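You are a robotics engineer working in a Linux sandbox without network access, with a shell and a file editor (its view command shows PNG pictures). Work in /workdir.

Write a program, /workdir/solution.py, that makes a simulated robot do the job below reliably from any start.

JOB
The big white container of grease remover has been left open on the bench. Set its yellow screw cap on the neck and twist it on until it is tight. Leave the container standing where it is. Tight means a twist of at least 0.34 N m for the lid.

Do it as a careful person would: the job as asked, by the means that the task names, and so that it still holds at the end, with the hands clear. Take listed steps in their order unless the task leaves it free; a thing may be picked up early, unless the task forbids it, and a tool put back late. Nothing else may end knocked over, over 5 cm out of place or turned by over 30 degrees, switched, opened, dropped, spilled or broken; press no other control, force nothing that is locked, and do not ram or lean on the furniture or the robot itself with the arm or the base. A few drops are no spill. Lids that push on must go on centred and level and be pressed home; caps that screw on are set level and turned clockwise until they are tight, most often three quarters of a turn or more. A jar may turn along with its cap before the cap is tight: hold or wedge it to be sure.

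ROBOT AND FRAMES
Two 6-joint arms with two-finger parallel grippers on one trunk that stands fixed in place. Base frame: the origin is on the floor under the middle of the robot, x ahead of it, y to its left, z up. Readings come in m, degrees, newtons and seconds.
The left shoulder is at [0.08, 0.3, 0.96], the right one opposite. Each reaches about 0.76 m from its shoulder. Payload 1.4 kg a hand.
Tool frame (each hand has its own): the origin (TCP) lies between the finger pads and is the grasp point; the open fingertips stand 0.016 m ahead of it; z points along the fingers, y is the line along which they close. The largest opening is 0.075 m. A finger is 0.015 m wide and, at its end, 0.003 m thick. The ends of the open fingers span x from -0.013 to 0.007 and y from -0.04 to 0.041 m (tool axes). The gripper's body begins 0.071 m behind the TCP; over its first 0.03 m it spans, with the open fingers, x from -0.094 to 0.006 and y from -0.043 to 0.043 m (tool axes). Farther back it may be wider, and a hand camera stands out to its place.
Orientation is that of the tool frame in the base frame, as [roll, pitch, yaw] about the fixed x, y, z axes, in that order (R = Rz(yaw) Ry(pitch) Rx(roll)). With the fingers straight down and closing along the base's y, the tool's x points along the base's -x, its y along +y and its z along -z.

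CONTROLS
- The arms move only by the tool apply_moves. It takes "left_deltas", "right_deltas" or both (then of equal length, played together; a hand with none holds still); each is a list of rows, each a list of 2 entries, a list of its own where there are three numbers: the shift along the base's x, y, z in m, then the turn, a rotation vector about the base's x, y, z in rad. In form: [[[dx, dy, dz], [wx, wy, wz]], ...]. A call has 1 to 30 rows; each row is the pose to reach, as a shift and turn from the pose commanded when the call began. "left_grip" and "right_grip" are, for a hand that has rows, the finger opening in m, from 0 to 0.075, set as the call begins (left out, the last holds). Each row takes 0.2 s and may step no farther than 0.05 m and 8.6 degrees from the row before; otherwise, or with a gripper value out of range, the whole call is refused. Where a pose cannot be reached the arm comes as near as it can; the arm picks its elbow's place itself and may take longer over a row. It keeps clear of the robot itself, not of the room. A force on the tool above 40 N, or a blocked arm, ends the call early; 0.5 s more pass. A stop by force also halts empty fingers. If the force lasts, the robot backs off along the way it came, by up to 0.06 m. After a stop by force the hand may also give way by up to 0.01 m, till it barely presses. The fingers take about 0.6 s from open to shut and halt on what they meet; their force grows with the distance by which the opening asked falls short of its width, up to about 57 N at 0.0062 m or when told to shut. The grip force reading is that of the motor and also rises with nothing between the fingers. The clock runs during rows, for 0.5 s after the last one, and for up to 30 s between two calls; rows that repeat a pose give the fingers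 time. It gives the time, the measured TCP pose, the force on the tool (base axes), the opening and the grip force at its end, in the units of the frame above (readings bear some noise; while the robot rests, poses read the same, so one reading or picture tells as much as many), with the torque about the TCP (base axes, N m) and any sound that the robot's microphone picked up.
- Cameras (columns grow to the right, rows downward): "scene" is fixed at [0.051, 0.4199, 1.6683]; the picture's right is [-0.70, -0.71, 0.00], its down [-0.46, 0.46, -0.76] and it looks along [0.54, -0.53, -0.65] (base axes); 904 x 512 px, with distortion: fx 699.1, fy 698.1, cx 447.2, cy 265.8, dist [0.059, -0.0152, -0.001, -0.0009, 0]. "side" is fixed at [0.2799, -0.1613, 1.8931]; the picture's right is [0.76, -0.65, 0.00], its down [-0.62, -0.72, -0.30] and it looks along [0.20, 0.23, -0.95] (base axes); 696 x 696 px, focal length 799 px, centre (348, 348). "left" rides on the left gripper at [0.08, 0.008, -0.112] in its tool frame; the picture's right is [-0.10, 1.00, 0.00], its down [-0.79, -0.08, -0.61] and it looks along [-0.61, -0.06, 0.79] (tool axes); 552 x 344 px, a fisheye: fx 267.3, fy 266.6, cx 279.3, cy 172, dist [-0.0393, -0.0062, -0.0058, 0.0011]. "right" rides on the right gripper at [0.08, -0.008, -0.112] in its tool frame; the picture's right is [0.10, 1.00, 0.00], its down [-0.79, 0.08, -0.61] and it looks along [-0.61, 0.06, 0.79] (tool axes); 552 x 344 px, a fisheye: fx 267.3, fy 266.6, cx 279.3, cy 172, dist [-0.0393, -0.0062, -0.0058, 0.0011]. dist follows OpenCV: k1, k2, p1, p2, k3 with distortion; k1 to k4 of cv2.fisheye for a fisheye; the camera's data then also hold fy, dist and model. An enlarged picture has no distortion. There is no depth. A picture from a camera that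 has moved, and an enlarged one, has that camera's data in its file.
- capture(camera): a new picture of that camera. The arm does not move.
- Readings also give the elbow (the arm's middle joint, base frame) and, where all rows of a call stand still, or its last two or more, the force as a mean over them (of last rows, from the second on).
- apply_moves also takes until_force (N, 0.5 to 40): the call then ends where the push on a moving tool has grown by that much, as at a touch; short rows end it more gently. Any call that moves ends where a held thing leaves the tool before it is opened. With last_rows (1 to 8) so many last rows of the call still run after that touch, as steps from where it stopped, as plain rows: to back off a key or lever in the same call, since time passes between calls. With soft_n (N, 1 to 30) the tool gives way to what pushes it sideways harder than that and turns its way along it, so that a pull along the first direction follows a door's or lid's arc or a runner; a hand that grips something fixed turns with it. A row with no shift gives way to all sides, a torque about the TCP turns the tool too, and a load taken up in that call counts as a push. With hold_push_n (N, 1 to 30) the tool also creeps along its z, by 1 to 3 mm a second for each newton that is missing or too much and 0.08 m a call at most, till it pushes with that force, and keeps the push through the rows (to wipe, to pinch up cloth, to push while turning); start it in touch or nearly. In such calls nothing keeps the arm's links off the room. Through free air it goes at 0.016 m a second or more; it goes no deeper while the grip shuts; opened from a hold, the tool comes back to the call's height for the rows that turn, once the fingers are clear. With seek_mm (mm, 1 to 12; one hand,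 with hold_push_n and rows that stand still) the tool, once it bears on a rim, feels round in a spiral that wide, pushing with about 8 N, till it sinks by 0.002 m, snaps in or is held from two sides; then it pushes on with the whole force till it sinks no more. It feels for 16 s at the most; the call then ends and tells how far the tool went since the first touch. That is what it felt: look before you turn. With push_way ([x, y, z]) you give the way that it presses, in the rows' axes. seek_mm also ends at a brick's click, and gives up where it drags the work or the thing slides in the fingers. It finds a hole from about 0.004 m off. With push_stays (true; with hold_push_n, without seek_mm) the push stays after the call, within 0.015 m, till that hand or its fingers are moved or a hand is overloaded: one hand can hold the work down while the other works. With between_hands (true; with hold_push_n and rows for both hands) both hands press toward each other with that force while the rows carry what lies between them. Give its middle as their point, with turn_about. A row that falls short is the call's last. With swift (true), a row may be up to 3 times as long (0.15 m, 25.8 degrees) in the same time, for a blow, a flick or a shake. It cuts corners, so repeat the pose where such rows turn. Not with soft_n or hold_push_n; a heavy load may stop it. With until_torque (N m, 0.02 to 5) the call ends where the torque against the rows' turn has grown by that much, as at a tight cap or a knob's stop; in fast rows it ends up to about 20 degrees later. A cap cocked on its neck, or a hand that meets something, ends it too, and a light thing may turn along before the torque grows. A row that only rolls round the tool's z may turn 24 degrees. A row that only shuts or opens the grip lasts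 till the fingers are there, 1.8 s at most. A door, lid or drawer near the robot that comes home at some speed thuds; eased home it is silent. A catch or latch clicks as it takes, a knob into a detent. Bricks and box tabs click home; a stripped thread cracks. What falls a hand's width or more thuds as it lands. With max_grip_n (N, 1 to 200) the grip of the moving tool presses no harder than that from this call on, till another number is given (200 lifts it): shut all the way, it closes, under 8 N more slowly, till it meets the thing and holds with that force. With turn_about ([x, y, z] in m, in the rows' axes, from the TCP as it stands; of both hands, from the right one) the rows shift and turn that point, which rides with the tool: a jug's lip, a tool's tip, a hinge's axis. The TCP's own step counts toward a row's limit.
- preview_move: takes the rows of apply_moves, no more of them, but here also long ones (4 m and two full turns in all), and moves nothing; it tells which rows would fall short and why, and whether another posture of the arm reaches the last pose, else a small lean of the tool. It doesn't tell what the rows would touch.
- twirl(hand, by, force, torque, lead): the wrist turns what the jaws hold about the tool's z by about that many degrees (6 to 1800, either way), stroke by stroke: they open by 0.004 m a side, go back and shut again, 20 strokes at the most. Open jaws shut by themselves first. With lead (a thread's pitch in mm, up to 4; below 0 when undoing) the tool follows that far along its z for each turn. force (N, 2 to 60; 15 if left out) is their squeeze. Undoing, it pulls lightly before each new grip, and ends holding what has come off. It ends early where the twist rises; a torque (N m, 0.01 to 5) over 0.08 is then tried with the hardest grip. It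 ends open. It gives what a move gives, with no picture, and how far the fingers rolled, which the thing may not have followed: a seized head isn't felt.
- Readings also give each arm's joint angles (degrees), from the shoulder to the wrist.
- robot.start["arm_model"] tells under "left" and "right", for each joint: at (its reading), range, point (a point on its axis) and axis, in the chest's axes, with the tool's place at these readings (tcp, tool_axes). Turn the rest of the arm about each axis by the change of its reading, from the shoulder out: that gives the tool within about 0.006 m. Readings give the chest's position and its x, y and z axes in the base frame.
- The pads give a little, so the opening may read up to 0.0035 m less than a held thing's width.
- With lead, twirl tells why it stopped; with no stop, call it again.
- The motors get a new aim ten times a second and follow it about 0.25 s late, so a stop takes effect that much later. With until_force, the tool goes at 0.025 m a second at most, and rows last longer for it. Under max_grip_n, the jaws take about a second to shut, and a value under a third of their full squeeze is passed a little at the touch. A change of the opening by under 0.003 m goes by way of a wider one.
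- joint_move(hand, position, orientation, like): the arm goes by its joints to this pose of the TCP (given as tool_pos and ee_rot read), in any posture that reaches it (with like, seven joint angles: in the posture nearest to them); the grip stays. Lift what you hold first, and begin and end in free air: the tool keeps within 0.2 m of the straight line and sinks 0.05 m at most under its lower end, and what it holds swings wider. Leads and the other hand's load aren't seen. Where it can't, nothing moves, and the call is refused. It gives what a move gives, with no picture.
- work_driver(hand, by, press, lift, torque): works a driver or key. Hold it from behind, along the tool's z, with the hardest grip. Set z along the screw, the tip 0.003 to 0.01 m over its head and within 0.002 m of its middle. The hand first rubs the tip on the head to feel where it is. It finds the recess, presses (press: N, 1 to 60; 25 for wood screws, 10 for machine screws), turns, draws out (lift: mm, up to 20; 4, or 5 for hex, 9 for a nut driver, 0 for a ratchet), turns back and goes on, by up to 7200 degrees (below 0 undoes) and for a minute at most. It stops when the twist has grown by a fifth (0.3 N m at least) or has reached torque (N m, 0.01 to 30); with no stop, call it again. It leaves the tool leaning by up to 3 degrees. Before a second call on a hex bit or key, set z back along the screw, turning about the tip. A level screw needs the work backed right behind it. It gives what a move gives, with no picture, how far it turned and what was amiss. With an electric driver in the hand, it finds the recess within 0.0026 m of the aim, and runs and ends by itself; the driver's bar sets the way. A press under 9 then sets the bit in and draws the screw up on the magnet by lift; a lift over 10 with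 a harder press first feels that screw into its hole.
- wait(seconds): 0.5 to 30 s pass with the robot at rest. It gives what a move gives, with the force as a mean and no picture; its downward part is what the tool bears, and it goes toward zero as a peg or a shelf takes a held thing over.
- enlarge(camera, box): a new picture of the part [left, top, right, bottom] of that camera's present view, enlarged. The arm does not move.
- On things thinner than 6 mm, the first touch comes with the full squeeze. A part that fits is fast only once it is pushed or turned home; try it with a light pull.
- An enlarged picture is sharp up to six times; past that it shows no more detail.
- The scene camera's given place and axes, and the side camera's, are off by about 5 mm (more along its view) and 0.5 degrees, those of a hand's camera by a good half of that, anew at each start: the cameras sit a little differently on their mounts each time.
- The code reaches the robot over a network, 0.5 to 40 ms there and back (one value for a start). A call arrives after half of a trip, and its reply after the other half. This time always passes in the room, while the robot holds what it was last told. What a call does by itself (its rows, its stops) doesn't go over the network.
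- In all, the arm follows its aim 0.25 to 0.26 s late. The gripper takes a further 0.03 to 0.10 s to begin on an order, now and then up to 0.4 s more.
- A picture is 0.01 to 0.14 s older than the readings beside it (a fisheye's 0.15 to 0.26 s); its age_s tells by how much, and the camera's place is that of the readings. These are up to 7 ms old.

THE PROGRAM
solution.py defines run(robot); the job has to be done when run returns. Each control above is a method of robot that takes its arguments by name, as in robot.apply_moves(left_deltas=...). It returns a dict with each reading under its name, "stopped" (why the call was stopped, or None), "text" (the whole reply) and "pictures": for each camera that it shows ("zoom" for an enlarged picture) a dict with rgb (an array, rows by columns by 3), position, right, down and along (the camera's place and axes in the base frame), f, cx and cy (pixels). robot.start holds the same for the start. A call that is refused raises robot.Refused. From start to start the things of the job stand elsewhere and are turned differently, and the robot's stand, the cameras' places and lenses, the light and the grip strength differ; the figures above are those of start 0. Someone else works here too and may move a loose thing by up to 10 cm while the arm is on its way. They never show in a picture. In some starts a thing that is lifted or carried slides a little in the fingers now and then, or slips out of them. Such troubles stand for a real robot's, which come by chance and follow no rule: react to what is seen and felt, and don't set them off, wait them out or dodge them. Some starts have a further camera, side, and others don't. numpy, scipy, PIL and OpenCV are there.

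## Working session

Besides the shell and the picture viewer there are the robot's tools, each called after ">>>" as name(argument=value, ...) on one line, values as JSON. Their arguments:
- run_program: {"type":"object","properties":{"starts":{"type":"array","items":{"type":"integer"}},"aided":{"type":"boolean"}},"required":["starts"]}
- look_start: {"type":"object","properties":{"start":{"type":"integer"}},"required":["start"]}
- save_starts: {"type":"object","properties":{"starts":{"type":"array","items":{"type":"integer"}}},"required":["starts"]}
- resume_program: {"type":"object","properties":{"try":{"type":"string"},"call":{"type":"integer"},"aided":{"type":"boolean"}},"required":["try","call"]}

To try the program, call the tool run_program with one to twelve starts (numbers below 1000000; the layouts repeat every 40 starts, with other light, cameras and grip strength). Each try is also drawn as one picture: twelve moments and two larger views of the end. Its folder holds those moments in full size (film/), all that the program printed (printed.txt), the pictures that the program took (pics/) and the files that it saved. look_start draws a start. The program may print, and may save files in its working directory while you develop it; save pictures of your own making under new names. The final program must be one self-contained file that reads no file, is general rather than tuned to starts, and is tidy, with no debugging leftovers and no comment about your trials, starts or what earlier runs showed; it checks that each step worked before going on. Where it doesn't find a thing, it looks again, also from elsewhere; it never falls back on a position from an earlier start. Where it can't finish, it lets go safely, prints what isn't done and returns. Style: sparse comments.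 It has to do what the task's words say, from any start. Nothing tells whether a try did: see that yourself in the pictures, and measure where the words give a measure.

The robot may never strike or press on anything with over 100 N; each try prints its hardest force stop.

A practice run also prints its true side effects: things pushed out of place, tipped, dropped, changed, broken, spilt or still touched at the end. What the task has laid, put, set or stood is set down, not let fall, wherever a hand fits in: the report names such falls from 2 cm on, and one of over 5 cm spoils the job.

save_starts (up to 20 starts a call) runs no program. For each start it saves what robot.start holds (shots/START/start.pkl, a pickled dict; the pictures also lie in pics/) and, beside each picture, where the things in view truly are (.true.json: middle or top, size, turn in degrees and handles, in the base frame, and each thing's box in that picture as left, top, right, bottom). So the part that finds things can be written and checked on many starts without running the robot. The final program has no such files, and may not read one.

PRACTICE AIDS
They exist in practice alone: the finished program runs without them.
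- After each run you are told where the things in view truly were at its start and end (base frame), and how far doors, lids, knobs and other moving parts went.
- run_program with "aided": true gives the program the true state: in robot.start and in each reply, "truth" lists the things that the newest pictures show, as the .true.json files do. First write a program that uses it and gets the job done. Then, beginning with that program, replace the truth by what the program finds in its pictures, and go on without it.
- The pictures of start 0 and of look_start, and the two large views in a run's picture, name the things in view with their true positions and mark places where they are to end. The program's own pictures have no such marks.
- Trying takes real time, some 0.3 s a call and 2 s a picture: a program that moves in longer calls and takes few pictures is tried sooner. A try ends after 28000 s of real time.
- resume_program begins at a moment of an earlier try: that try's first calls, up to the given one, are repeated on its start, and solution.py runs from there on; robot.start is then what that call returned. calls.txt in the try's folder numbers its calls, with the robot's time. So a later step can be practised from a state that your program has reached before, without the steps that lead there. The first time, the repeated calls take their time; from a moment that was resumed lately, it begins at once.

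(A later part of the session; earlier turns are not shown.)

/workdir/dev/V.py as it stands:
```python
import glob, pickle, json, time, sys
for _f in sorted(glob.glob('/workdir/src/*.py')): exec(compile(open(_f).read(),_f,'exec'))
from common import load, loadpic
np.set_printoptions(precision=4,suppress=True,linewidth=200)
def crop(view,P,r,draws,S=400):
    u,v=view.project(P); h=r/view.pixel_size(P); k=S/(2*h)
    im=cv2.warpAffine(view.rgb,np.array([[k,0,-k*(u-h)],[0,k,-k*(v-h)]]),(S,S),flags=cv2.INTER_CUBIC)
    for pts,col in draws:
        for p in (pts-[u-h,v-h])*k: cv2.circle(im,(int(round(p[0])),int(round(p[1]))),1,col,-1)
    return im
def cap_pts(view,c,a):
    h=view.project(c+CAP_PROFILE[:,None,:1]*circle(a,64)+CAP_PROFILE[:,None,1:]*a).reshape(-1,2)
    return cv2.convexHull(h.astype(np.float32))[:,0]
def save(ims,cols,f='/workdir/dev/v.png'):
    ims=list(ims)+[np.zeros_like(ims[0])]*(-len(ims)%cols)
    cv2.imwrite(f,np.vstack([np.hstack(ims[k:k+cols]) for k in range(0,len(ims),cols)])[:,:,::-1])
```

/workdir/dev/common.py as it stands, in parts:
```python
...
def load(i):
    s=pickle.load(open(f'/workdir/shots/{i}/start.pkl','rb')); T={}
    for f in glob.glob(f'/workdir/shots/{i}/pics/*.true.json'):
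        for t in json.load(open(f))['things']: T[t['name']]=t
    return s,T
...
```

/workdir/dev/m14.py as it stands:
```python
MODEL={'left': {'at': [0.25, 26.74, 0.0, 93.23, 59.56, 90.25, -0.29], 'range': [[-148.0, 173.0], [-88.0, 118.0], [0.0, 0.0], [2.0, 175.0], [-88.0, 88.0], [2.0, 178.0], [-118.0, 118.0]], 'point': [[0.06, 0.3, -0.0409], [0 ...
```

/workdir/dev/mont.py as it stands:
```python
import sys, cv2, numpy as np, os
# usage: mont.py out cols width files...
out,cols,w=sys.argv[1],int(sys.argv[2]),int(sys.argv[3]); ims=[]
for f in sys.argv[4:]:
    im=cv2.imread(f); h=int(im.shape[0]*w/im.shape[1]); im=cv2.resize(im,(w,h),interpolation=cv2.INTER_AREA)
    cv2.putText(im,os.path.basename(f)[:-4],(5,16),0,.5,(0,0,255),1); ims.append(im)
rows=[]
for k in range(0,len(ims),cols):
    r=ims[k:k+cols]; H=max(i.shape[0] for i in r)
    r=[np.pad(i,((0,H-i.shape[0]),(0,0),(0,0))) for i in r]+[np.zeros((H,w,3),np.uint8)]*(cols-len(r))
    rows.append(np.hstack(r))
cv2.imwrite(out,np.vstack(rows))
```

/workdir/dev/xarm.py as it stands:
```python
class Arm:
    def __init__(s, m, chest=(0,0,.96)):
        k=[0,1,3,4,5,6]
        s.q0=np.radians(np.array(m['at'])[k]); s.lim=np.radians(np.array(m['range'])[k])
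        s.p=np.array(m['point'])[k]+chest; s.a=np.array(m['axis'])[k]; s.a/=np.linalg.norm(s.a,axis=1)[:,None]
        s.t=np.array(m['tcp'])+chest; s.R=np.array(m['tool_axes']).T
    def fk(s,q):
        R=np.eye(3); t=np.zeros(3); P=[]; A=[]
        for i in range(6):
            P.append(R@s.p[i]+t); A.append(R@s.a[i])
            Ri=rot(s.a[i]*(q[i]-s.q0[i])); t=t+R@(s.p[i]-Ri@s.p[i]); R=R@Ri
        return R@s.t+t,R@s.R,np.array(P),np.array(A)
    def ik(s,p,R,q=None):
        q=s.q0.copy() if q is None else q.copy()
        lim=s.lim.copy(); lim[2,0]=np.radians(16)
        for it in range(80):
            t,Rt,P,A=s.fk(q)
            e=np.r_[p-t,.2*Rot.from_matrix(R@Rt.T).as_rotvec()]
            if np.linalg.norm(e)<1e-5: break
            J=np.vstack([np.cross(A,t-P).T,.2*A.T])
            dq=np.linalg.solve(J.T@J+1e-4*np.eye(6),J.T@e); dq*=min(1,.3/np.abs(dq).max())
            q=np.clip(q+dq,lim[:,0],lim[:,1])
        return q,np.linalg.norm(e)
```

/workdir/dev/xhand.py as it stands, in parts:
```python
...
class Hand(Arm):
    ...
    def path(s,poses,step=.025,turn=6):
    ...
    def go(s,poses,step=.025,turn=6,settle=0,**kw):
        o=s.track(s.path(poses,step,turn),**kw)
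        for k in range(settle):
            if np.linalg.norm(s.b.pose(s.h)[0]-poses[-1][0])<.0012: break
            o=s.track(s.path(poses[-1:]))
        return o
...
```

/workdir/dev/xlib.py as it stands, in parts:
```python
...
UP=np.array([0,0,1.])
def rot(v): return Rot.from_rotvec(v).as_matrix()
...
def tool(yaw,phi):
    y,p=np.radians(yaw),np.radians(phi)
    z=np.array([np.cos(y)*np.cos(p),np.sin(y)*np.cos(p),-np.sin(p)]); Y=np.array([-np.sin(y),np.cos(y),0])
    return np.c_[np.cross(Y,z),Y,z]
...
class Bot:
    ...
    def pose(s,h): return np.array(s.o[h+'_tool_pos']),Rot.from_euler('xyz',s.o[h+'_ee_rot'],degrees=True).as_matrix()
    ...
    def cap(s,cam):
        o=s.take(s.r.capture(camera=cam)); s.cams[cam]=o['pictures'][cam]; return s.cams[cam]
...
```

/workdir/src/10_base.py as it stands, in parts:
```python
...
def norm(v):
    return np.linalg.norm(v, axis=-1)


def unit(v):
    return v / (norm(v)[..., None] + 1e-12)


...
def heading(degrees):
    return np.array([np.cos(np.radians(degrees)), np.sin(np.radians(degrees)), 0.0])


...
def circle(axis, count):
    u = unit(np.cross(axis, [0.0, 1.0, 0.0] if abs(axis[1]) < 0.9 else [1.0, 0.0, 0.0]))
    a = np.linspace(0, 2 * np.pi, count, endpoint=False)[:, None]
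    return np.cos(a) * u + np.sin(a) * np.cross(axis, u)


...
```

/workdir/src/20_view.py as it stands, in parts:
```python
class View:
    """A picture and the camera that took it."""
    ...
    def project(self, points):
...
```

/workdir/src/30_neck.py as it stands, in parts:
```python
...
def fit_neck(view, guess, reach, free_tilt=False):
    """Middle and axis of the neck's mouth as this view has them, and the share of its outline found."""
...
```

```bash
cd /workdir; grep -v '^\[' $(ls -d runs/* | tail -1)/printed.txt | cut -c1-230 | sed 's/p=\[[^]]*\] //'
```

```text
relax ypr=[59.7  9.1  5.3] e=[-1.4  1.3 -0.3] F=[-6.9 -4.8 -2.2] Mz=0.02 w=0.0466 g=23.4 lid=[0.611 0.083 1.078] y-44.0 t0 jug=[0.611 0.083] y-128.0 t0 
turn0 ypr=[34.8  8.2  4.4] e=[ 1.4  1.8 -0.9] F=[6.0 3.7 -0.5] Mz=0.11 w=0.0462 g=22.7 lid=[0.611 0.083 1.078] y-68.0 t0 jug=[0.611 0.083] y-128.0 t0 
turn0 ypr=[11.2  8.1  3.5] e=[ 1.5  4.4 -0.8] F=[-2.6 -4.7 -1.3] Mz=0.11 w=0.0462 g=23.0 lid=[0.609 0.083 1.078] y-92.0 t0 jug=[0.609 0.083] y-126.0 t0 
open ypr=[9.3 9.  4.9] e=[ 0.8  1.2 -3.6] F=[-2.0 -2.0 -1.3] Mz=0.09 w=0.0605 g=0.1 lid=[0.609 0.084 1.078] y-91.0 t0 jug=[0.609 0.084] y-126.0 t0 
back ypr=[59.   9.1  5.3] e=[-0.3 -0.7 -0.6] F=[-7.1 -2.7 0.0] Mz=-0.06 w=0.0605 g=0.0 lid=[0.609 0.084 1.078] y-91.0 t0 jug=[0.609 0.084] y-126.0 t0 
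shut ypr=[59.   9.2  5.3] e=[-0.7 -0.5 -0.1] F=[-0.4 1.1 1.7] Mz=-0.04 w=0.0466 g=35.3 lid=[0.609 0.084 1.078] y-91.0 t0 jug=[0.609 0.084] y-126.0 t0 
turn1 ypr=[35.   8.2  4.1] e=[-0.5  3.5 -0.8] F=[3.8 1.6 -0.9] Mz=0.14 w=0.0466 g=35.1 lid=[0.609 0.083 1.078] y-115.0 t0 jug=[0.609 0.083] y-126.0 t0 
turn1 ypr=[11.2  8.3  3.2] e=[ 1.4  3.9 -0.6] F=[-5.7 -6.8 -0.8] Mz=0.19 w=0.0466 g=34.7 lid=[0.608 0.082 1.078] y-139.0 t1 jug=[0.608 0.083] y-126.0 t0 
open ypr=[9.6 8.9 4.8] e=[ 1.1  1.8 -2.7] F=[-2.2 -2.7 -1.0] Mz=0.1 w=0.0605 g=0.0 lid=[0.608 0.084 1.077] y-139.0 t0 jug=[0.608 0.084] y-126.0 t0 
back ypr=[59.1  8.7  5.1] e=[ 0.6 -0.4  0.6] F=[-2.1 -1.0 -1.5] Mz=-0.1 w=0.0605 g=0.0 lid=[0.608 0.084 1.077] y-139.0 t0 jug=[0.608 0.084] y-126.0 t0 
shut ypr=[59.5  8.7  5.1] e=[-0.5  0.3  0.5] F=[-7.3 -2.7 0.3] Mz=-0.09 w=0.0466 g=35.3 lid=[0.609 0.084 1.077] y-139.0 t0 jug=[0.608 0.084] y-126.0 t0 
turn2 ypr=[34.7  7.9  4. ] e=[0.7 2.7 0.4] F=[11.8 9.3 2.7] Mz=0.12 w=0.0466 g=35.3 lid=[0.608 0.084 1.077] y-164.0 t0 jug=[0.608 0.084] y-126.0 t0 
turn2 ypr=[11.3  8.   3.2] e=[0.7 4.3 0.5] F=[0.3 -1.1 -0.1] Mz=0.11 w=0.0466 g=35.0 lid=[0.606 0.083 1.077] y172.0 t1 jug=[0.606 0.084] y-124.0 t0 
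open ypr=[9.4 8.4 4.9] e=[-0.2  2.2 -1.7] F=[-3.7 -3.6 -1.0] Mz=0.03 w=0.0598 g=0.0 lid=[0.607 0.084 1.077] y173.0 t0 jug=[0.607 0.084] y-124.0 t0 
back ypr=[58.9  8.8  5.1] e=[ 0.2 -1.1 -0.2] F=[-12.6 -4.9 -3.1] Mz=-0.08 w=0.0598 g=0.1 lid=[0.607 0.084 1.077] y173.0 t0 jug=[0.607 0.084] y-124.0 t0 
shut ypr=[59.8  9.   5.1] e=[-1.8  1.  -0.5] F=[-6.8 -2.5 1.1] Mz=-0.07 w=0.0469 g=32.2 lid=[0.607 0.084 1.077] y174.0 t0 jug=[0.607 0.084] y-124.0 t0 
turn3 ypr=[35.   8.5  4.1] e=[-0.7  3.8 -1. ] F=[5.7 3.6 0.1] Mz=0.16 w=0.0469 g=32.3 lid=[0.607 0.084 1.077] y149.0 t0 jug=[0.607 0.084] y-124.0 t0 
turn3 ypr=[11.5  8.3  3.1] e=[ 0.6  5.4 -1. ] F=[-3.4 -4.9 0.6] Mz=0.18 w=0.0469 g=32.1 lid=[0.606 0.084 1.077] y125.0 t0 jug=[0.606 0.084] y-124.0 t0 
open ypr=[9.3 8.8 4.8] e=[ 0.7  1.4 -2.8] F=[-1.6 -2.3 -0.9] Mz=0.09 w=0.0598 g=0.0 lid=[0.606 0.085 1.076] y127.0 t0 jug=[0.606 0.085] y-124.0 t0 
back ypr=[59.   8.8  5. ] e=[ 0.3 -0.6 -0.3] F=[-1.9 -0.7 -1.0] Mz=-0.05 w=0.0598 g=0.1 lid=[0.606 0.085 1.076] y127.0 t0 jug=[0.606 0.085] y-124.0 t0 
shut ypr=[60.   9.2  5.1] e=[-2.5  1.1 -0.7] F=[-4.8 -1.0 0.7] Mz=-0.07 w=0.0469 g=32.4 lid=[0.606 0.085 1.076] y127.0 t0 jug=[0.606 0.085] y-124.0 t0 
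turn4 ypr=[35.1  8.5  4.1] e=[-0.4  3.3 -1.3] F=[9.0 7.2 2.2] Mz=0.07 w=0.0469 g=32.8 lid=[0.606 0.085 1.076] y102.0 t0 jug=[0.606 0.085] y-124.0 t0 
turn4 ypr=[11.3  8.4  3.1] e=[ 0.8  5.2 -1.7] F=[-4.4 -4.2 -0.1] Mz=0.16 w=0.0469 g=32.6 lid=[0.605 0.084 1.076] y78.0 t0 jug=[0.605 0.085] y-123.0 t0 
open ypr=[9.4 9.1 4.6] e=[ 0.4  1.8 -4.8] F=[-4.9 -4.0 -2.1] Mz=0.08 w=0.0598 g=0.0 lid=[0.606 0.085 1.076] y80.0 t0 jug=[0.606 0.085] y-123.0 t0 
back ypr=[59.1  9.   5.1] e=[ 0.3  0.6 -0.1] F=[-3.2 -1.3 -0.9] Mz=0.04 w=0.0598 g=0.0 lid=[0.606 0.085 1.076] y80.0 t0 jug=[0.606 0.085] y-123.0 t0 
shut ypr=[59.9  9.   5.3] e=[-2.5  3.3 -0.4] F=[-2.2 -1.3 -0.5] Mz=-0.01 w=0.0469 g=31.9 lid=[0.606 0.085 1.076] y80.0 t0 jug=[0.606 0.085] y-123.0 t0 
turn5 ypr=[35.6  8.7  4.3] e=[-0.8  1.9 -0.8] F=[5.8 2.3 0.9] Mz=0.41 w=0.0469 g=31.9 lid=[0.606 0.08 1.076] y55.0 t0 jug=[0.606 0.08] y-132.0 t0 
turn5 ypr=[11.3  8.8  2.9] e=[ 0.7  1.9 -0.8] F=[-7.9 -8.9 -0.3] Mz=0.55 w=0.0469 g=32.0 lid=[0.604 0.079 1.076] y31.0 t0 jug=[0.604 0.079] y-153.0 t0 
open ypr=[9.3 9.  4.9] e=[ 0.5  0.  -0.5] F=[-1.0 -0.6 1.0] Mz=0.04 w=0.0598 g=0.1 lid=[0.604 0.079 1.076] y31.0 t0 jug=[0.604 0.079] y-153.0 t0 
back ypr=[59.2  9.1  5.1] e=[0.2 0.2 0.3] F=[4.0 2.2 1.7] Mz=-0.05 w=0.0598 g=0.1 lid=[0.604 0.079 1.076] y31.0 t0 jug=[0.604 0.079] y-153.0 t0 
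shut ypr=[59.7  9.   5.4] e=[-1.4  1.2 -0.4] F=[-0.9 0.7 1.7] Mz=-0.19 w=0.0462 g=31.9 lid=[0.604 0.079 1.076] y31.0 t0 jug=[0.604 0.079] y-153.0 t0 
turn6 ypr=[36.1  8.7  4.6] e=[-2.8  2.8 -0.8] F=[7.9 3.2 0.8] Mz=0.56 w=0.0462 g=31.6 lid=[0.6 0.078 1.076] y8.0 t0 jug=[0.6 0.078] y-176.0 t0 
turn6 ypr=[11.1  8.8  3.4] e=[ 0.2  3.  -0.8] F=[-5.6 -7.5 -0.9] Mz=0.47 w=0.0462 g=31.9 lid=[0.599 0.08 1.076] y-17.0 t0 jug=[0.599 0.08] y160.0 t0 
open ypr=[9.3 8.9 5. ] e=[ 0.7  0.5 -1.4] F=[-0.3 0.1 0.0] Mz=0.09 w=0.0602 g=0.1 lid=[0.599 0.08 1.076] y-17.0 t0 jug=[0.599 0.08] y160.0 t0 
back ypr=[58.9  8.9  5. ] e=[-0.8 -0.7 -0.2] F=[-6.6 -2.7 -1.4] Mz=-0.03 w=0.0602 g=0.1 lid=[0.599 0.08 1.076] y-17.0 t0 jug=[0.599 0.08] y160.0 t0 
shut ypr=[60.5  9.2  5.3] e=[-4.9  3.7 -1.4] F=[-5.7 -1.5 0.5] Mz=0.01 w=0.0456 g=31.5 lid=[0.599 0.08 1.076] y-17.0 t0 jug=[0.599 0.08] y160.0 t0 
turn7 ypr=[35.7  9.   4.1] e=[-1.4  1.  -1.4] F=[12.2 6.8 1.6] Mz=0.52 w=0.0456 g=31.8 lid=[0.6 0.074 1.076] y-42.0 t0 jug=[0.6 0.075] y135.0 t0 
turn7 ypr=[10.8  9.   2.9] e=[ 0.2 -0.6 -1.6] F=[-0.2 -2.4 2.0] Mz=0.37 w=0.0456 g=31.5 lid=[0.597 0.075 1.076] y-67.0 t0 jug=[0.597 0.075] y110.0 t0 
open ypr=[9.2 9.1 4.6] e=[ 0.3 -0.9 -3.3] F=[-3.9 -3.8 -1.2] Mz=0.1 w=0.0595 g=0.0 lid=[0.597 0.075 1.076] y-67.0 t0 jug=[0.597 0.075] y110.0 t0 
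back ypr=[59.1  9.1  5.1] e=[ 0.   0.4 -0.4] F=[-13.8 -4.6 -4.1] Mz=-0.08 w=0.0595 g=0.1 lid=[0.597 0.075 1.076] y-67.0 t0 jug=[0.597 0.075] y110.0 t0 
shut ypr=[60.2  9.2  5.5] e=[-4.4  4.  -0.4] F=[-0.2 0.7 0.4] Mz=-0.03 w=0.0452 g=31.5 lid=[0.597 0.075 1.076] y-67.0 t0 jug=[0.597 0.075] y110.0 t0 
turn8 ypr=[35.8  9.   4.3] e=[-2.   1.7 -0.7] F=[8.8 4.1 1.2] Mz=0.58 w=0.0452 g=31.9 lid=[0.595 0.072 1.076] y-91.0 t0 jug=[0.595 0.072] y86.0 t0 
turn8 ypr=[10.4  9.1  3. ] e=[ 0.9 -0.1 -0.9] F=[-6.1 -8.5 0.4] Mz=0.43 w=0.0452 g=32.3 lid=[0.592 0.074 1.076] y-117.0 t0 jug=[0.592 0.074] y61.0 t0 
open ypr=[9.3 8.8 5. ] e=[ 1.7 -0.8  0.5] F=[0.3 -0.9 1.5] Mz=0.1 w=0.0602 g=0.3 lid=[0.592 0.074 1.076] y-116.0 t0 jug=[0.592 0.074] y61.0 t0 
back ypr=[59.5  9.1  5.1] e=[-1.5  2.1  1. ] F=[-8.6 -3.4 -1.9] Mz=-0.07 w=0.0602 g=0.3 lid=[0.592 0.074 1.076] y-116.0 t0 jug=[0.592 0.074] y61.0 t0 
shut ypr=[60.9  9.   5.6] e=[-6.5  6.5  0.6] F=[-6.8 -1.0 0.1] Mz=-0.09 w=0.0445 g=32.1 lid=[0.592 0.074 1.076] y-116.0 t0 jug=[0.592 0.074] y61.0 t0 
turn9 ypr=[35.6  8.6  4.7] e=[-2.   2.4  0.7] F=[9.4 4.4 3.6] Mz=0.45 w=0.0445 g=31.6 lid=[0.591 0.07 1.076] y-142.0 t0 jug=[0.591 0.07] y36.0 t0 
turn9 ypr=[10.5  8.7  3.5] e=[0.7 0.7 0.3] F=[-9.4 -9.9 0.8] Mz=0.51 w=0.0445 g=32.5 lid=[0.587 0.074 1.076] y-167.0 t0 jug=[0.587 0.074] y11.0 t0 
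open ypr=[9.6 8.7 5. ] e=[ 0.9 -0.3  1.1] F=[-3.7 -4.2 -0.9] Mz=0.1 w=0.0595 g=0.1 lid=[0.587 0.074 1.076] y-167.0 t0 jug=[0.587 0.074] y11.0 t0 
back ypr=[59.9  8.8  5.4] e=[-4.3  5.4  1.5] F=[1.2 2.2 1.4] Mz=-0.06 w=0.0595 g=0.1 lid=[0.587 0.074 1.076] y-167.0 t0 jug=[0.587 0.074] y11.0 t0 
shut ypr=[61.3  9.   5.9] e=[-9.9  9.4 -0.1] F=[0.9 2.1 1.7] Mz=-0.1 w=0.0439 g=36.1 lid=[0.588 0.074 1.076] y-167.0 t0 jug=[0.588 0.074] y11.0 t0 
turn10 ypr=[36.5  8.8  5. ] e=[-3.9  5.8  0.1] F=[5.5 3.0 0.1] Mz=0.57 w=0.0439 g=35.8 lid=[0.586 0.072 1.076] y168.0 t0 jug=[0.586 0.072] y-14.0 t0 
turn10 ypr=[11.2  8.6  3.7] e=[ 0.3  1.4 -0.2] F=[-5.0 -6.0 0.5] Mz=0.48 w=0.0439 g=35.9 lid=[0.584 0.075 1.076] y143.0 t0 jug=[0.584 0.075] y-38.0 t0 
open ypr=[9.1 8.8 5. ] e=[ 1.4 -1.4 -0.4] F=[-8.1 -9.1 -3.1] Mz=0.11 w=0.0598 g=0.0 lid=[0.584 0.075 1.076] y143.0 t0 jug=[0.584 0.075] y-38.0 t0 
back ypr=[60.4  8.6  5.3] e=[-5.9  7.8  1.9] F=[0.3 2.9 0.6] Mz=-0.13 w=0.0602 g=0.8 lid=[0.584 0.075 1.076] y143.0 t0 jug=[0.584 0.075] y-38.0 t0 
shut ypr=[61.8  8.8  5.9] e=[-12.   12.    1.1] F=[0.4 2.8 -0.2] Mz=-0.14 w=0.0435 g=36.3 lid=[0.584 0.075 1.076] y143.0 t0 jug=[0.584 0.075] y-38.0 t0 
turn11 ypr=[36.4  8.9  4.9] e=[-4.1  4.7  0. ] F=[5.9 2.6 3.8] Mz=0.6 w=0.0435 g=36.5 lid=[0.584 0.069 1.076] y117.0 t0 jug=[0.584 0.069] y-63.0 t0 
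turn11 ypr=[11.   8.9  3.7] e=[-0.2  1.4  0.1] F=[-7.7 -8.0 0.4] Mz=0.57 w=0.0435 g=36.5 lid=[0.581 0.074 1.076] y92.0 t0 jug=[0.581 0.074] y-89.0 t0 
open ypr=[9.5 9.2 4.9] e=[ 0.3 -0.5 -1.3] F=[-5.2 -5.1 -1.6] Mz=0.1 w=0.0595 g=0.1 lid=[0.581 0.074 1.076] y92.0 t0 jug=[0.581 0.074] y-89.0 t0 
back ypr=[60.9  8.6  5.3] e=[-7.7  9.6  1.9] F=[6.7 6.2 0.9] Mz=-0.12 w=0.0598 g=1.4 lid=[0.581 0.074 1.076] y92.0 t0 jug=[0.581 0.074] y-89.0 t0 
shut ypr=[62.5  8.7  5.9] e=[-13.9  13.6   1.2] F=[0.4 3.3 0.9] Mz=-0.22 w=0.0432 g=32.3 lid=[0.581 0.074 1.076] y92.0 t0 jug=[0.581 0.074] y-89.0 t0 
```

```bash
cd /workdir; cat > dev/e10.py <<'EOF'
def run(robot):
    b=Bot(robot); h='right'; H=Hand(b,h,MODEL[h],[0.46853812132145733,0.8155444240048698,0.8774737069650609,0.05098278785150532,0.999671937199903,-0.09389267196811978])
    b.cap('side'); yaw=34.8+25
    def ori(ph,ro): 
        R=tool(yaw,ph); return rot(R[:,2]*np.radians(ro))@R
    p=b.pose(h)[0]+.004*UP; H.go([(p,ori(9,5))],settle=1)
    off=b.pose(h)[1].T@(b.T['lid']['centre']-b.pose(h)[0])
    f=tool(yaw,0)[:,2]; l=tool(yaw,0)[:,1]
    for tilt,ex,ey,er in [(6,0,0,0),(6,0,3,0),(6,0,-3,0),(6,3,0,0),(6,-3,0,0),(6,2,2,3),(6,-2,-2,3),(6,2,-2,-3),(6,-2,2,-3),(6,0,5,0),(6,0,-5,0),(9,0,4,0),(9,0,-4,0),(3,0,2,0),(3,0,-2,0)]:
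        n=np.array(b.T['grease']['centre']); n[2]=1.094; c=n+f*ex*1e-3+l*ey*1e-3
        def at(x,z,t=tilt): R=ori(9+t,5+er); return c+f*x*1e-3+UP*z*1e-3-R@off,R
        def st(): L=b.T['lid']; d=(L['centre']-n)*1e3; return f"({d@f:.0f},{d@l:.0f},{d[2]:.0f} t{L['tilt']} j{b.T['grease']['tilt']})"
        H.go([at(4.5,9)],settle=1); s=st()
        H.go([at(4.5,3),at(4.5,-3)]); s+=st()
        H.go([at(3,-4),at(1.5,-5),at(0,-6),at(-1.5,-7),at(-3,-8)]); s+=st()
        H.go([at(-3,-10,tilt/2),at(-2,-12,0),at(0,-16,0)]); s+=st()
        print(tilt,ex,ey,er,s,b.T['grease']['centre'][:2],b.T['lid']['yaw'],b.o.get('heard'))
        H.go([at(0,-8,0),at(0,0,0),at(0,12,0)]); print('    up',st())
EOF
cat dev/xlib.py dev/xarm.py dev/xhand.py dev/m14.py dev/e10.py > solution.py
```

```text
(no output)
```

>>> resume_program(try="runs/010_start14", call=80, aided=true)

```text
start 14: the program ran to its end; ended at 159 s after 92 calls; force stops 0; side effects: degreaser/cap is still touched; picture: runs/015_start14/film.png
truly, at the start (base frame, m): grease remover container middle [0.611, 0.083, 0.941], turned -128.0 degrees; lid middle [0.54, -0.09, 0.811], turned -90.0 degrees; tool drawer middle [0.653, -0.13, 0.687], slid to 0.0 (shut 0.0, open 0.36)
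truly, at the end (base frame, m): grease remover container middle [0.611, 0.082, 0.941], turned -127.0 degrees; lid middle [0.612, 0.083, 1.088], turned -42.0 degrees; height gauge lever middle [0.898, 0.007, 0.938], turned to -0.0 degrees (shut 0.0, open 60.0); gauge platen middle [0.9, 0.05, 0.838], slid to -0.0 (shut 0.0, open 0.055); height gauge middle [0.92, 0.05, 0.905], turned -90.0 degrees; inspection pad middle [0.812, -0.15, 0.804], turned -87.0 degrees; rubber stamp middle [0.92, -0.095, 0.839], turned -90.0 degrees
truly, parts that move: tool drawer slides from 0 (shut) to 360 (open) mm: 0 at the start, 0 to 0 on the way, 0 at the end; height gauge lever turns from 0 (shut) to 60 (open) degrees: -0 at the start, -0 to -0 on the way, -0 at the end; gauge platen slides from 0 (shut) to 55 (open) mm: -0 at the start, -0 to -0 on the way, -0 at the end; height gauge zero button slides from 0 (shut) to 4 (open) mm: -0 at the start, -0 to -0 on the way, -0 at the end
 j0)
short 0.02118332078055638
short 0.008286006674555977
short 0.021183320780553207
6 0 -3 0 (3,-4,11 t3 j0)(3,-4,1 t2 j0)(1,-3,1 t2 j0)(-1,-3,1 t5 j0) [0.611, 0.083] -47.0 None
    up (0,-4,7 t2 j0)
short 0.026719880101883763
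short 0.011720487995810002
short 0.026719880101884693
short 0.003795940517571405
6 3 0 0 (6,-4,8 t4 j0)(6,-4,0 t3 j0)(2,-1,0 t2 j0)(5,-2,2 t6 j0) [0.611, 0.083] -47.0 None
    up (2,-1,9 t2 j0)
6 -3 0 0 (0,-4,29 t2 j0)(-2,-2,1 t2 j0)(-3,-1,1 t2 j0)(-3,-2,0 t5 j0) [0.611, 0.083] -48.0 None
    up (-3,-2,10 t3 j0)
short 0.017240286336124386
short 0.0036134323539338442
short 0.017240286336122568
6 2 2 3 (6,-1,15 t4 j0)(6,-1,1 t3 j0)(3,1,0 t2 j0)(4,0,2 t5 j0) [0.611, 0.083] -44.0 None
    up (3,1,9 t3 j0)
short 0.009278051154602566
short 0.0092780511546031
6 -2 -2 3 (3,-5,9 t4 j0)(3,-4,0 t3 j0)(0,-2,0 t3 j0)(-0,-1,0 t5 j0) [0.611, 0.083] -43.0 None
    up (-2,-3,11 t4 j0)
short 0.024307603858856826
short 0.008905139183685655
short 0.024307603858847362
6 2 -2 -3 (7,-6,2 t5 j0)(5,-5,2 t5 j0)(4,-5,2 t5 j0)(5,-4,2 t6 j0) [0.611, 0.083] -43.0 None
    up (4,-5,11 t4 j0)
6 -2 2 -3 (2,-2,15 t5 j0)(3,-3,2 t5 j0)(-1,-1,2 t5 j0)(0,0,-13 t5 j0) [0.611, 0.083] -43.0 None
    up (-1,1,13 t4 j0)
6 0 5 0 (3,2,23 t3 j0)(3,2,-1 t3 j0)(2,3,0 t2 j0)(3,3,2 t5 j0) [0.611, 0.083] -43.0 None
    up (1,4,9 t2 j0)
short 0.0286192418921315
short 0.01351497496163218
short 0.028619241892129867
short 0.006278344442897862
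6 0 -5 0 (8,-7,0 t4 j0)(8,-7,1 t3 j0)(3,-4,1 t2 j0)(2,-5,2 t5 j0) [0.611, 0.083] -43.0 None
    up (2,-6,9 t2 j0)
short 0.06401298894859964
short 0.03315821170567642
short 0.06401298894859693
short 0.047241822863588634
short 0.028575369947566525
short 0.006301422691772677
short 0.016792325721961994
short 0.003623232130375068
9 0 4 0 (6,-5,1 t5 j0)(6,-3,0 t6 j0)(0,0,-12 t6 j0)(0,0,-16 t0 j0) [0.611, 0.083] -44.0 None
    up (1,1,-10 t0 j0)
short 0.08441230895957766
short 0.02980341568023998
short 0.057906671664569836
short 0.0844123089596299
short 0.06974431094811767
short 0.054011432992125005
short 0.04442299427408612
short 0.034172573614093316
short 0.023077766456022
short 0.010855634064047534
9 0 -4 0 (1,-0,-13 t7 j0)(1,-0,-13 t7 j0)(1,-1,-12 t7 j0)(-1,-1,-16 t0 j0) [0.611, 0.082] -44.0 None
    up (1,-1,-13 t1 j0)
3 0 2 0 (5,-1,8 t1 j0)(6,-2,0 t1 j0)(0,1,-2 t1 j0)(0,0,-15 t0 j0) [0.611, 0.082] -43.0 None
    up (1,-0,-12 t1 j0)
3 0 -2 0 (1,-0,-1 t2 j0)(1,-0,-1 t1 j0)(0,0,-11 t0 j0)(0,0,-15 t0 j0) [0.611, 0.082] -42.0 None
    up (1,-0,-6 t1 j0)
```

```bash
cd /workdir; cat $(ls -d runs/* | tail -1)/printed.txt | cut -c1-230
```

```text
short 0.009051085693098915
short 0.009051085693101578
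6 0 0 0 (6,-6,1 t7 j0)(3,-4,1 t5 j0)(1,-2,1 t5 j0)(1,-2,1 t2 j0) [0.611, 0.083] -48.0 None
    up (1,-1,11 t1 j0)
6 0 3 0 (5,-3,22 t6 j0)(2,0,-4 t7 j0)(0,0,-9 t6 j0)(0,0,-16 t0 j0) [0.611, 0.083] -48.0 None
    up (1,-0,-6 t1 j0)
short 0.02118332078055638
short 0.008286006674555977
short 0.021183320780553207
6 0 -3 0 (3,-4,11 t3 j0)(3,-4,1 t2 j0)(1,-3,1 t2 j0)(-1,-3,1 t5 j0) [0.611, 0.083] -47.0 None
    up (0,-4,7 t2 j0)
short 0.026719880101883763
short 0.011720487995810002
short 0.026719880101884693
short 0.003795940517571405
6 3 0 0 (6,-4,8 t4 j0)(6,-4,0 t3 j0)(2,-1,0 t2 j0)(5,-2,2 t6 j0) [0.611, 0.083] -47.0 None
    up (2,-1,9 t2 j0)
6 -3 0 0 (0,-4,29 t2 j0)(-2,-2,1 t2 j0)(-3,-1,1 t2 j0)(-3,-2,0 t5 j0) [0.611, 0.083] -48.0 None
    up (-3,-2,10 t3 j0)
short 0.017240286336124386
short 0.0036134323539338442
short 0.017240286336122568
6 2 2 3 (6,-1,15 t4 j0)(6,-1,1 t3 j0)(3,1,0 t2 j0)(4,0,2 t5 j0) [0.611, 0.083] -44.0 None
    up (3,1,9 t3 j0)
short 0.009278051154602566
short 0.0092780511546031
6 -2 -2 3 (3,-5,9 t4 j0)(3,-4,0 t3 j0)(0,-2,0 t3 j0)(-0,-1,0 t5 j0) [0.611, 0.083] -43.0 None
    up (-2,-3,11 t4 j0)
short 0.024307603858856826
short 0.008905139183685655
short 0.024307603858847362
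6 2 -2 -3 (7,-6,2 t5 j0)(5,-5,2 t5 j0)(4,-5,2 t5 j0)(5,-4,2 t6 j0) [0.611, 0.083] -43.0 None
    up (4,-5,11 t4 j0)
6 -2 2 -3 (2,-2,15 t5 j0)(3,-3,2 t5 j0)(-1,-1,2 t5 j0)(0,0,-13 t5 j0) [0.611, 0.083] -43.0 None
    up (-1,1,13 t4 j0)
6 0 5 0 (3,2,23 t3 j0)(3,2,-1 t3 j0)(2,3,0 t2 j0)(3,3,2 t5 j0) [0.611, 0.083] -43.0 None
    up (1,4,9 t2 j0)
short 0.0286192418921315
short 0.01351497496163218
short 0.028619241892129867
short 0.006278344442897862
6 0 -5 0 (8,-7,0 t4 j0)(8,-7,1 t3 j0)(3,-4,1 t2 j0)(2,-5,2 t5 j0) [0.611, 0.083] -43.0 None
    up (2,-6,9 t2 j0)
short 0.06401298894859964
short 0.03315821170567642
short 0.06401298894859693
short 0.047241822863588634
short 0.028575369947566525
short 0.006301422691772677
short 0.016792325721961994
short 0.003623232130375068
9 0 4 0 (6,-5,1 t5 j0)(6,-3,0 t6 j0)(0,0,-12 t6 j0)(0,0,-16 t0 j0) [0.611, 0.083] -44.0 None
    up (1,1,-10 t0 j0)
short 0.08441230895957766
short 0.02980341568023998
short 0.057906671664569836
short 0.0844123089596299
short 0.06974431094811767
short 0.054011432992125005
short 0.04442299427408612
short 0.034172573614093316
short 0.023077766456022
short 0.010855634064047534
9 0 -4 0 (1,-0,-13 t7 j0)(1,-0,-13 t7 j0)(1,-1,-12 t7 j0)(-1,-1,-16 t0 j0) [0.611, 0.082] -44.0 None
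    up (1,-1,-13 t1 j0)
3 0 2 0 (5,-1,8 t1 j0)(6,-2,0 t1 j0)(0,1,-2 t1 j0)(0,0,-15 t0 j0) [0.611, 0.082] -43.0 None
    up (1,-0,-12 t1 j0)
3 0 -2 0 (1,-0,-1 t2 j0)(1,-0,-1 t1 j0)(0,0,-11 t0 j0)(0,0,-15 t0 j0) [0.611, 0.082] -42.0 None
    up (1,-0,-6 t1 j0)
```

```bash
cd /workdir; python - <<'EOF'
import sys; sys.path.insert(0,'dev')
from common import *
s,T=load(14); m=s['arm_model']['right']
for k,v in m.items(): print(k,v)
print(s['chest position'], s['chest axes'], [k for k in s])
EOF
ls runs/015_start14/film; python dev/mont.py dev/v.png 2 760 runs/015_start14/film/$(ls runs/015_start14/film | tail -1) runs/007_start14/film/$(ls runs/007_start14/film | head -7 | tail -1)
```

```text
at [0.27, 26.8, 0.0, 93.44, 60.55, 89.65, -0.25]
range [[-148.0, 173.0], [-88.0, 118.0], [0.0, 0.0], [2.0, 175.0], [-88.0, 88.0], [2.0, 178.0], [-118.0, 118.0]]
point [[0.06, -0.3, -0.0409], [0.08, -0.2999, 0.0], [0.08, -0.2999, 0.0], [0.199, -0.2993, 0.2356], [0.4409, -0.2982, 0.1641], [0.4794, -0.298, 0.0895], [0.4394, -0.298, 0.0548]]
axis [[0.0, 0.0, 1.0], [-0.0047, 1.0, 0.0], [0.0, 0.0, 0.0], [-0.0047, 1.0, 0.0], [-0.0047, 1.0, 0.0], [-0.9999, -0.0047, 0.0138], [-0.0139, 0.006, -0.9999]]
slides [False, False, False, False, False, False, False]
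tcp [0.3936, -0.2976, -0.0756]
tool_axes [[-0.9999, -0.0092, 0.0138], [-0.0091, 0.9999, 0.0061], [-0.0139, 0.006, -0.9999]]
[-0.0001, -0.0001, 0.96] [[1.0, 0.0, 0.0], [0.0, 1.0, 0.0], [0.0, 0.0, 1.0]] ['stopped', 'text', 'time_s', 'left_tool_pos', 'left_ee_rot', 'left_contact_force', 'left_moment', 'left_grip_width', 'left_gripper_force', 'left_joint angles', 'left_elbow', 'right_tool_pos', 'right_ee_rot', 'right_contact_force', 'right_moment', 'right_grip_width', 'right_gripper_force', 'right_joint angles', 'right_elbow', 'chest position', 'chest axes', 'pictures', 'arm_model']
00_57s.png
01_63s.png
02_74s.png
03_80s.png
04_91s.png
05_97s.png
06_110s.png
07_116s.png
08_129s.png
09_137s.png
10_152s.png
11_159s.png
```

View /workdir/runs/014_start14/film.png

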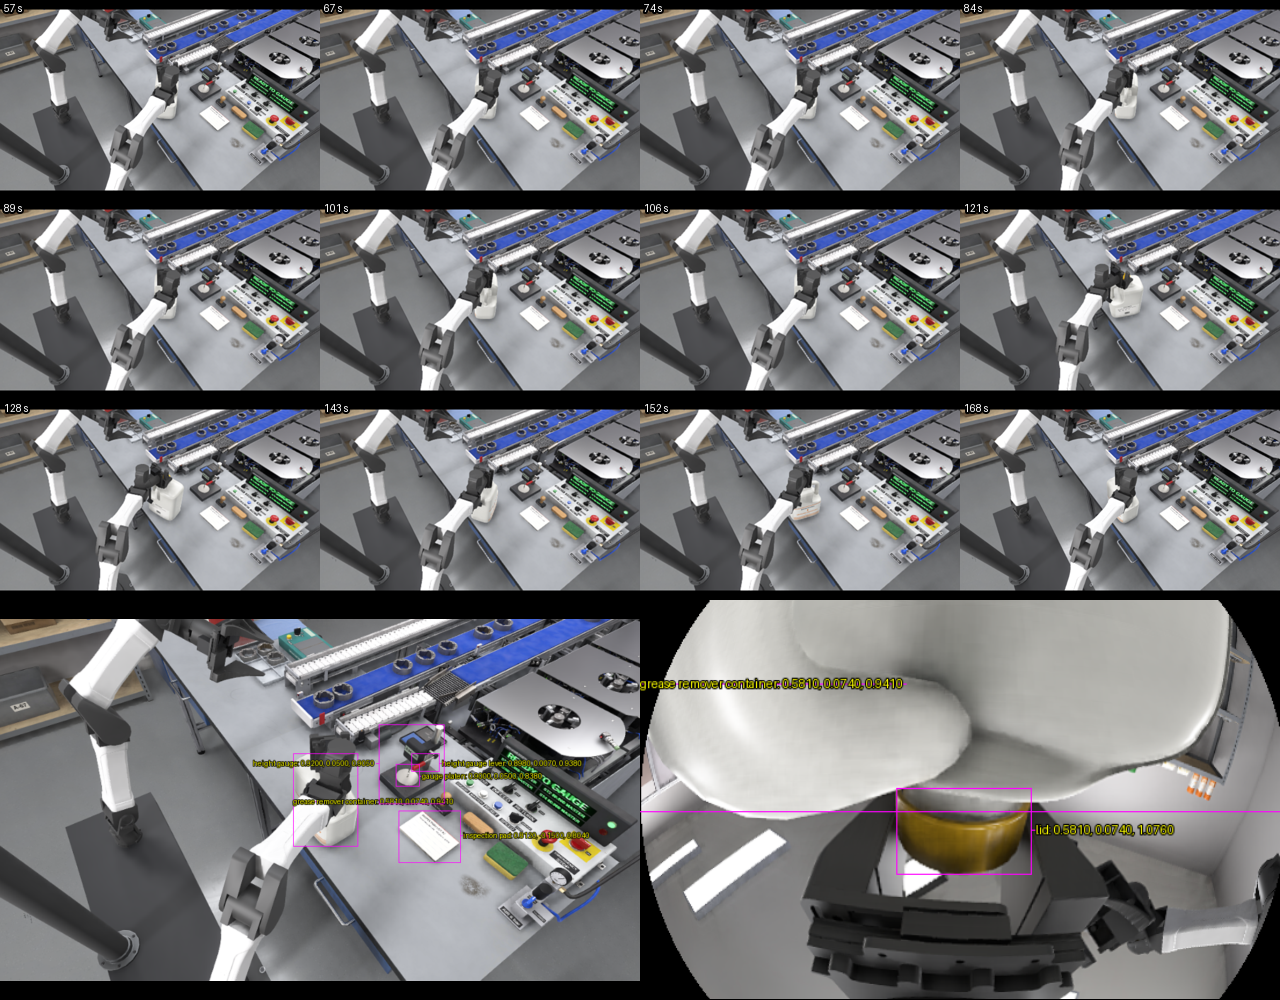

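```bash
cd /workdir/dev; python - <<'EOF'
from common import *
for i in range(40):
    s,T=load(i); j=T.get('grease remover container'); l=T.get('lid'); d=T.get('tool drawer')
    e=d['handles'][0][0]+.023 if d else np.nan
    c=np.array(l['centre'][:2]); n=np.array(j['centre'][:2]); S=np.array([[.06,.3],[.06,-.3]])
    print(i,'edge %.3f'%e,'jug',n,j['yaw'],'Dn',np.linalg.norm(n-S,axis=1).round(2),'cap',c,'Dc',np.linalg.norm(c-S,axis=1).round(2),'gap %.2f'%np.linalg.norm(c-n),'in %.3f'%(c[0]-e))
EOF
```

```text
0 edge 0.480 jug [0.601 0.112] 92.0 Dn [0.57 0.68] cap [ 0.58  -0.046] Dc [0.62 0.58] gap 0.16 in 0.100
1 edge 0.530 jug [0.672 0.284] 116.0 Dn [0.61 0.85] cap [0.63 0.13] Dc [0.59 0.71] gap 0.16 in 0.100
2 edge 0.580 jug [0.695 0.095] -58.0 Dn [0.67 0.75] cap [ 0.619 -0.14 ] Dc [0.71 0.58] gap 0.25 in 0.039
3 edge 0.480 jug [0.702 0.258] 83.0 Dn [0.64 0.85] cap [0.58  0.051] Dc [0.58 0.63] gap 0.24 in 0.100
4 edge 0.530 jug [0.744 0.12 ] 173.0 Dn [0.71 0.8 ] cap [ 0.667 -0.09 ] Dc [0.72 0.64] gap 0.22 in 0.137
5 edge 0.530 jug [0.754 0.102] 78.0 Dn [0.72 0.8 ] cap [0.63  0.033] Dc [0.63 0.66] gap 0.14 in 0.100
6 edge 0.480 jug [0.64  0.129] -160.0 Dn [0.6  0.72] cap [ 0.661 -0.09 ] Dc [0.72 0.64] gap 0.22 in 0.181
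7 edge 0.480 jug [ 0.641 -0.022] 16.0 Dn [0.66 0.64] cap [ 0.58 -0.18] Dc [0.71 0.53] gap 0.17 in 0.100
8 edge 0.480 jug [0.601 0.138] -62.0 Dn [0.56 0.7 ] cap [ 0.7  -0.09] Dc [0.75 0.67] gap 0.25 in 0.220
9 edge 0.530 jug [ 0.63 -0.05] -132.0 Dn [0.67 0.62] cap [ 0.63  -0.243] Dc [0.79 0.57] gap 0.19 in 0.100
10 edge 0.530 jug [0.695 0.166] -140.0 Dn [0.65 0.79] cap [ 0.63  -0.022] Dc [0.65 0.63] gap 0.20 in 0.100
11 edge 0.530 jug [0.586 0.285] 87.0 Dn [0.53 0.79] cap [0.63  0.057] Dc [0.62 0.67] gap 0.23 in 0.100
12 edge 0.580 jug [ 0.656 -0.075] -169.0 Dn [0.7  0.64] cap [ 0.68  -0.283] Dc [0.85 0.62] gap 0.21 in 0.100
13 edge 0.530 jug [0.59  0.006] -79.0 Dn [0.61 0.61] cap [ 0.63  -0.201] Dc [0.76 0.58] gap 0.21 in 0.100
14 edge 0.480 jug [0.611 0.083] -128.0 Dn [0.59 0.67] cap [ 0.54 -0.09] Dc [0.62 0.52] gap 0.19 in 0.060
15 edge 0.530 jug [0.68 0.02] 103.0 Dn [0.68 0.7 ] cap [ 0.63  -0.146] Dc [0.72 0.59] gap 0.17 in 0.100
16 edge 0.530 jug [0.649 0.123] -17.0 Dn [0.62 0.73] cap [ 0.665 -0.09 ] Dc [0.72 0.64] gap 0.21 in 0.135
17 edge 0.530 jug [ 0.631 -0.032] -46.0 Dn [0.66 0.63] cap [ 0.63  -0.188] Dc [0.75 0.58] gap 0.16 in 0.100
18 edge 0.530 jug [0.751 0.104] -103.0 Dn [0.72 0.8 ] cap [ 0.665 -0.09 ] Dc [0.72 0.64] gap 0.21 in 0.135
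19 edge nan jug [0.69  0.028] -167.0 Dn [0.69 0.71] cap [ 0.68  -0.213] Dc [0.8  0.63] gap 0.24 in nan
20 edge 0.530 jug [0.718 0.082] 74.0 Dn [0.69 0.76] cap [ 0.727 -0.14 ] Dc [0.8  0.69] gap 0.22 in 0.197
21 edge 0.530 jug [ 0.649 -0.037] 42.0 Dn [0.68 0.65] cap [ 0.63  -0.296] Dc [0.82 0.57] gap 0.26 in 0.100
22 edge 0.530 jug [0.73  0.136] -47.0 Dn [0.69 0.8 ] cap [ 0.63  -0.076] Dc [0.68 0.61] gap 0.23 in 0.100
23 edge 0.530 jug [0.722 0.083] -3.0 Dn [0.7  0.76] cap [ 0.728 -0.09 ] Dc [0.77 0.7 ] gap 0.17 in 0.198
24 edge 0.480 jug [0.586 0.138] -163.0 Dn [0.55 0.68] cap [0.58  0.011] Dc [0.59 0.61] gap 0.13 in 0.100
25 edge 0.480 jug [0.564 0.216] -77.0 Dn [0.51 0.72] cap [0.58  0.028] Dc [0.59 0.61] gap 0.19 in 0.100
26 edge 0.530 jug [0.677 0.249] -173.0 Dn [0.62 0.83] cap [0.63  0.009] Dc [0.64 0.65] gap 0.24 in 0.100
27 edge 0.480 jug [0.602 0.263] 93.0 Dn [0.54 0.78] cap [0.58  0.004] Dc [0.6 0.6] gap 0.26 in 0.100
28 edge 0.580 jug [0.743 0.077] -175.0 Dn [0.72 0.78] cap [ 0.68  -0.075] Dc [0.72 0.66] gap 0.16 in 0.100
29 edge 0.580 jug [0.663 0.078] -168.0 Dn [0.64 0.71] cap [ 0.726 -0.14 ] Dc [0.8  0.68] gap 0.23 in 0.146
30 edge 0.530 jug [0.623 0.248] 76.0 Dn [0.57 0.79] cap [0.63 0.01] Dc [0.64 0.65] gap 0.24 in 0.100
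31 edge 0.480 jug [0.671 0.123] -167.0 Dn [0.64 0.74] cap [ 0.535 -0.09 ] Dc [0.61 0.52] gap 0.25 in 0.055
32 edge 0.530 jug [0.709 0.103] 170.0 Dn [0.68 0.76] cap [ 0.63  -0.083] Dc [0.69 0.61] gap 0.20 in 0.100
33 edge 0.530 jug [0.639 0.065] -84.0 Dn [0.62 0.68] cap [ 0.683 -0.14 ] Dc [0.76 0.64] gap 0.21 in 0.153
34 edge 0.580 jug [0.654 0.1  ] -96.0 Dn [0.63 0.72] cap [ 0.68  -0.091] Dc [0.73 0.65] gap 0.19 in 0.100
35 edge 0.530 jug [0.709 0.068] 159.0 Dn [0.69 0.75] cap [ 0.63  -0.176] Dc [0.74 0.58] gap 0.26 in 0.100
36 edge 0.530 jug [0.688 0.312] -39.0 Dn [0.63 0.88] cap [0.63 0.08] Dc [0.61 0.69] gap 0.24 in 0.100
37 edge 0.530 jug [0.658 0.223] 61.0 Dn [0.6  0.79] cap [0.63  0.034] Dc [0.63 0.66] gap 0.19 in 0.100
38 edge 0.530 jug [0.741 0.153] 124.0 Dn [0.7  0.82] cap [ 0.63  -0.093] Dc [0.69 0.61] gap 0.27 in 0.100
39 edge 0.480 jug [0.613 0.09 ] 101.0 Dn [0.59 0.68] cap [ 0.646 -0.14 ] Dc [0.73 0.61] gap 0.23 in 0.166
```

```bash
cd /workdir/dev; sed -i 's/^NECK_RADIUS = .*/NECK_RADIUS = 0.021/' ../src/10_base.py; cat > t5.py <<'EOF'
from V import *
import V, os
LEV=[(0.004,.090,.062,.02),(0.17,.0925,.064,.022),(0.205,.088,.062,.025),(0.235,.066,.048,.035),(0.256,.025,.025,.025),(0.271,.021,.021,.021)]
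def loft(c,yaw):
    d=circle(UP,48)[:,:2]; out=[]
    for z,a,b,r in LEV:
        p=np.sign(d.round(6))*[a-r,b-r]+r*d
        out.append(c+p[:,:1]*heading(yaw)+p[:,1:]*heading(yaw+90)+z*UP)
    return np.array(out)
ims=[]
for i,cam in [(int(a.split(':')[0]),a.split(':')[1]) for a in sys.argv[1:]]:
    s,T=load(i); j=T['grease remover container']; n=np.array(j['centre']); n[2]=1.071
    v=View(s['pictures'][cam]); V.NECK_WALL=.0095 if unit(v.pos-n)[2]>.88 else .0125
    c,a,sh=fit_neck(v,n,.03); c=v.pos+unit(c-v.pos)*norm(n-v.pos); v.pos=v.pos+n-c
    L=loft(n-.271*UP,j['yaw'])
    ims.append(crop(v,n-.11*UP,.19,[(v.project(l),col) for l,col in zip(L,[(255,0,0),(0,160,0),(0,0,255),(255,0,255),(255,128,0),(255,0,0)])],S=450))
save(ims,3)
EOF
python t5.py 0:scene 1:scene 5:scene 6:scene 21:scene 22:scene 2:side 12:side 3:side
```

```text
(no output)
```

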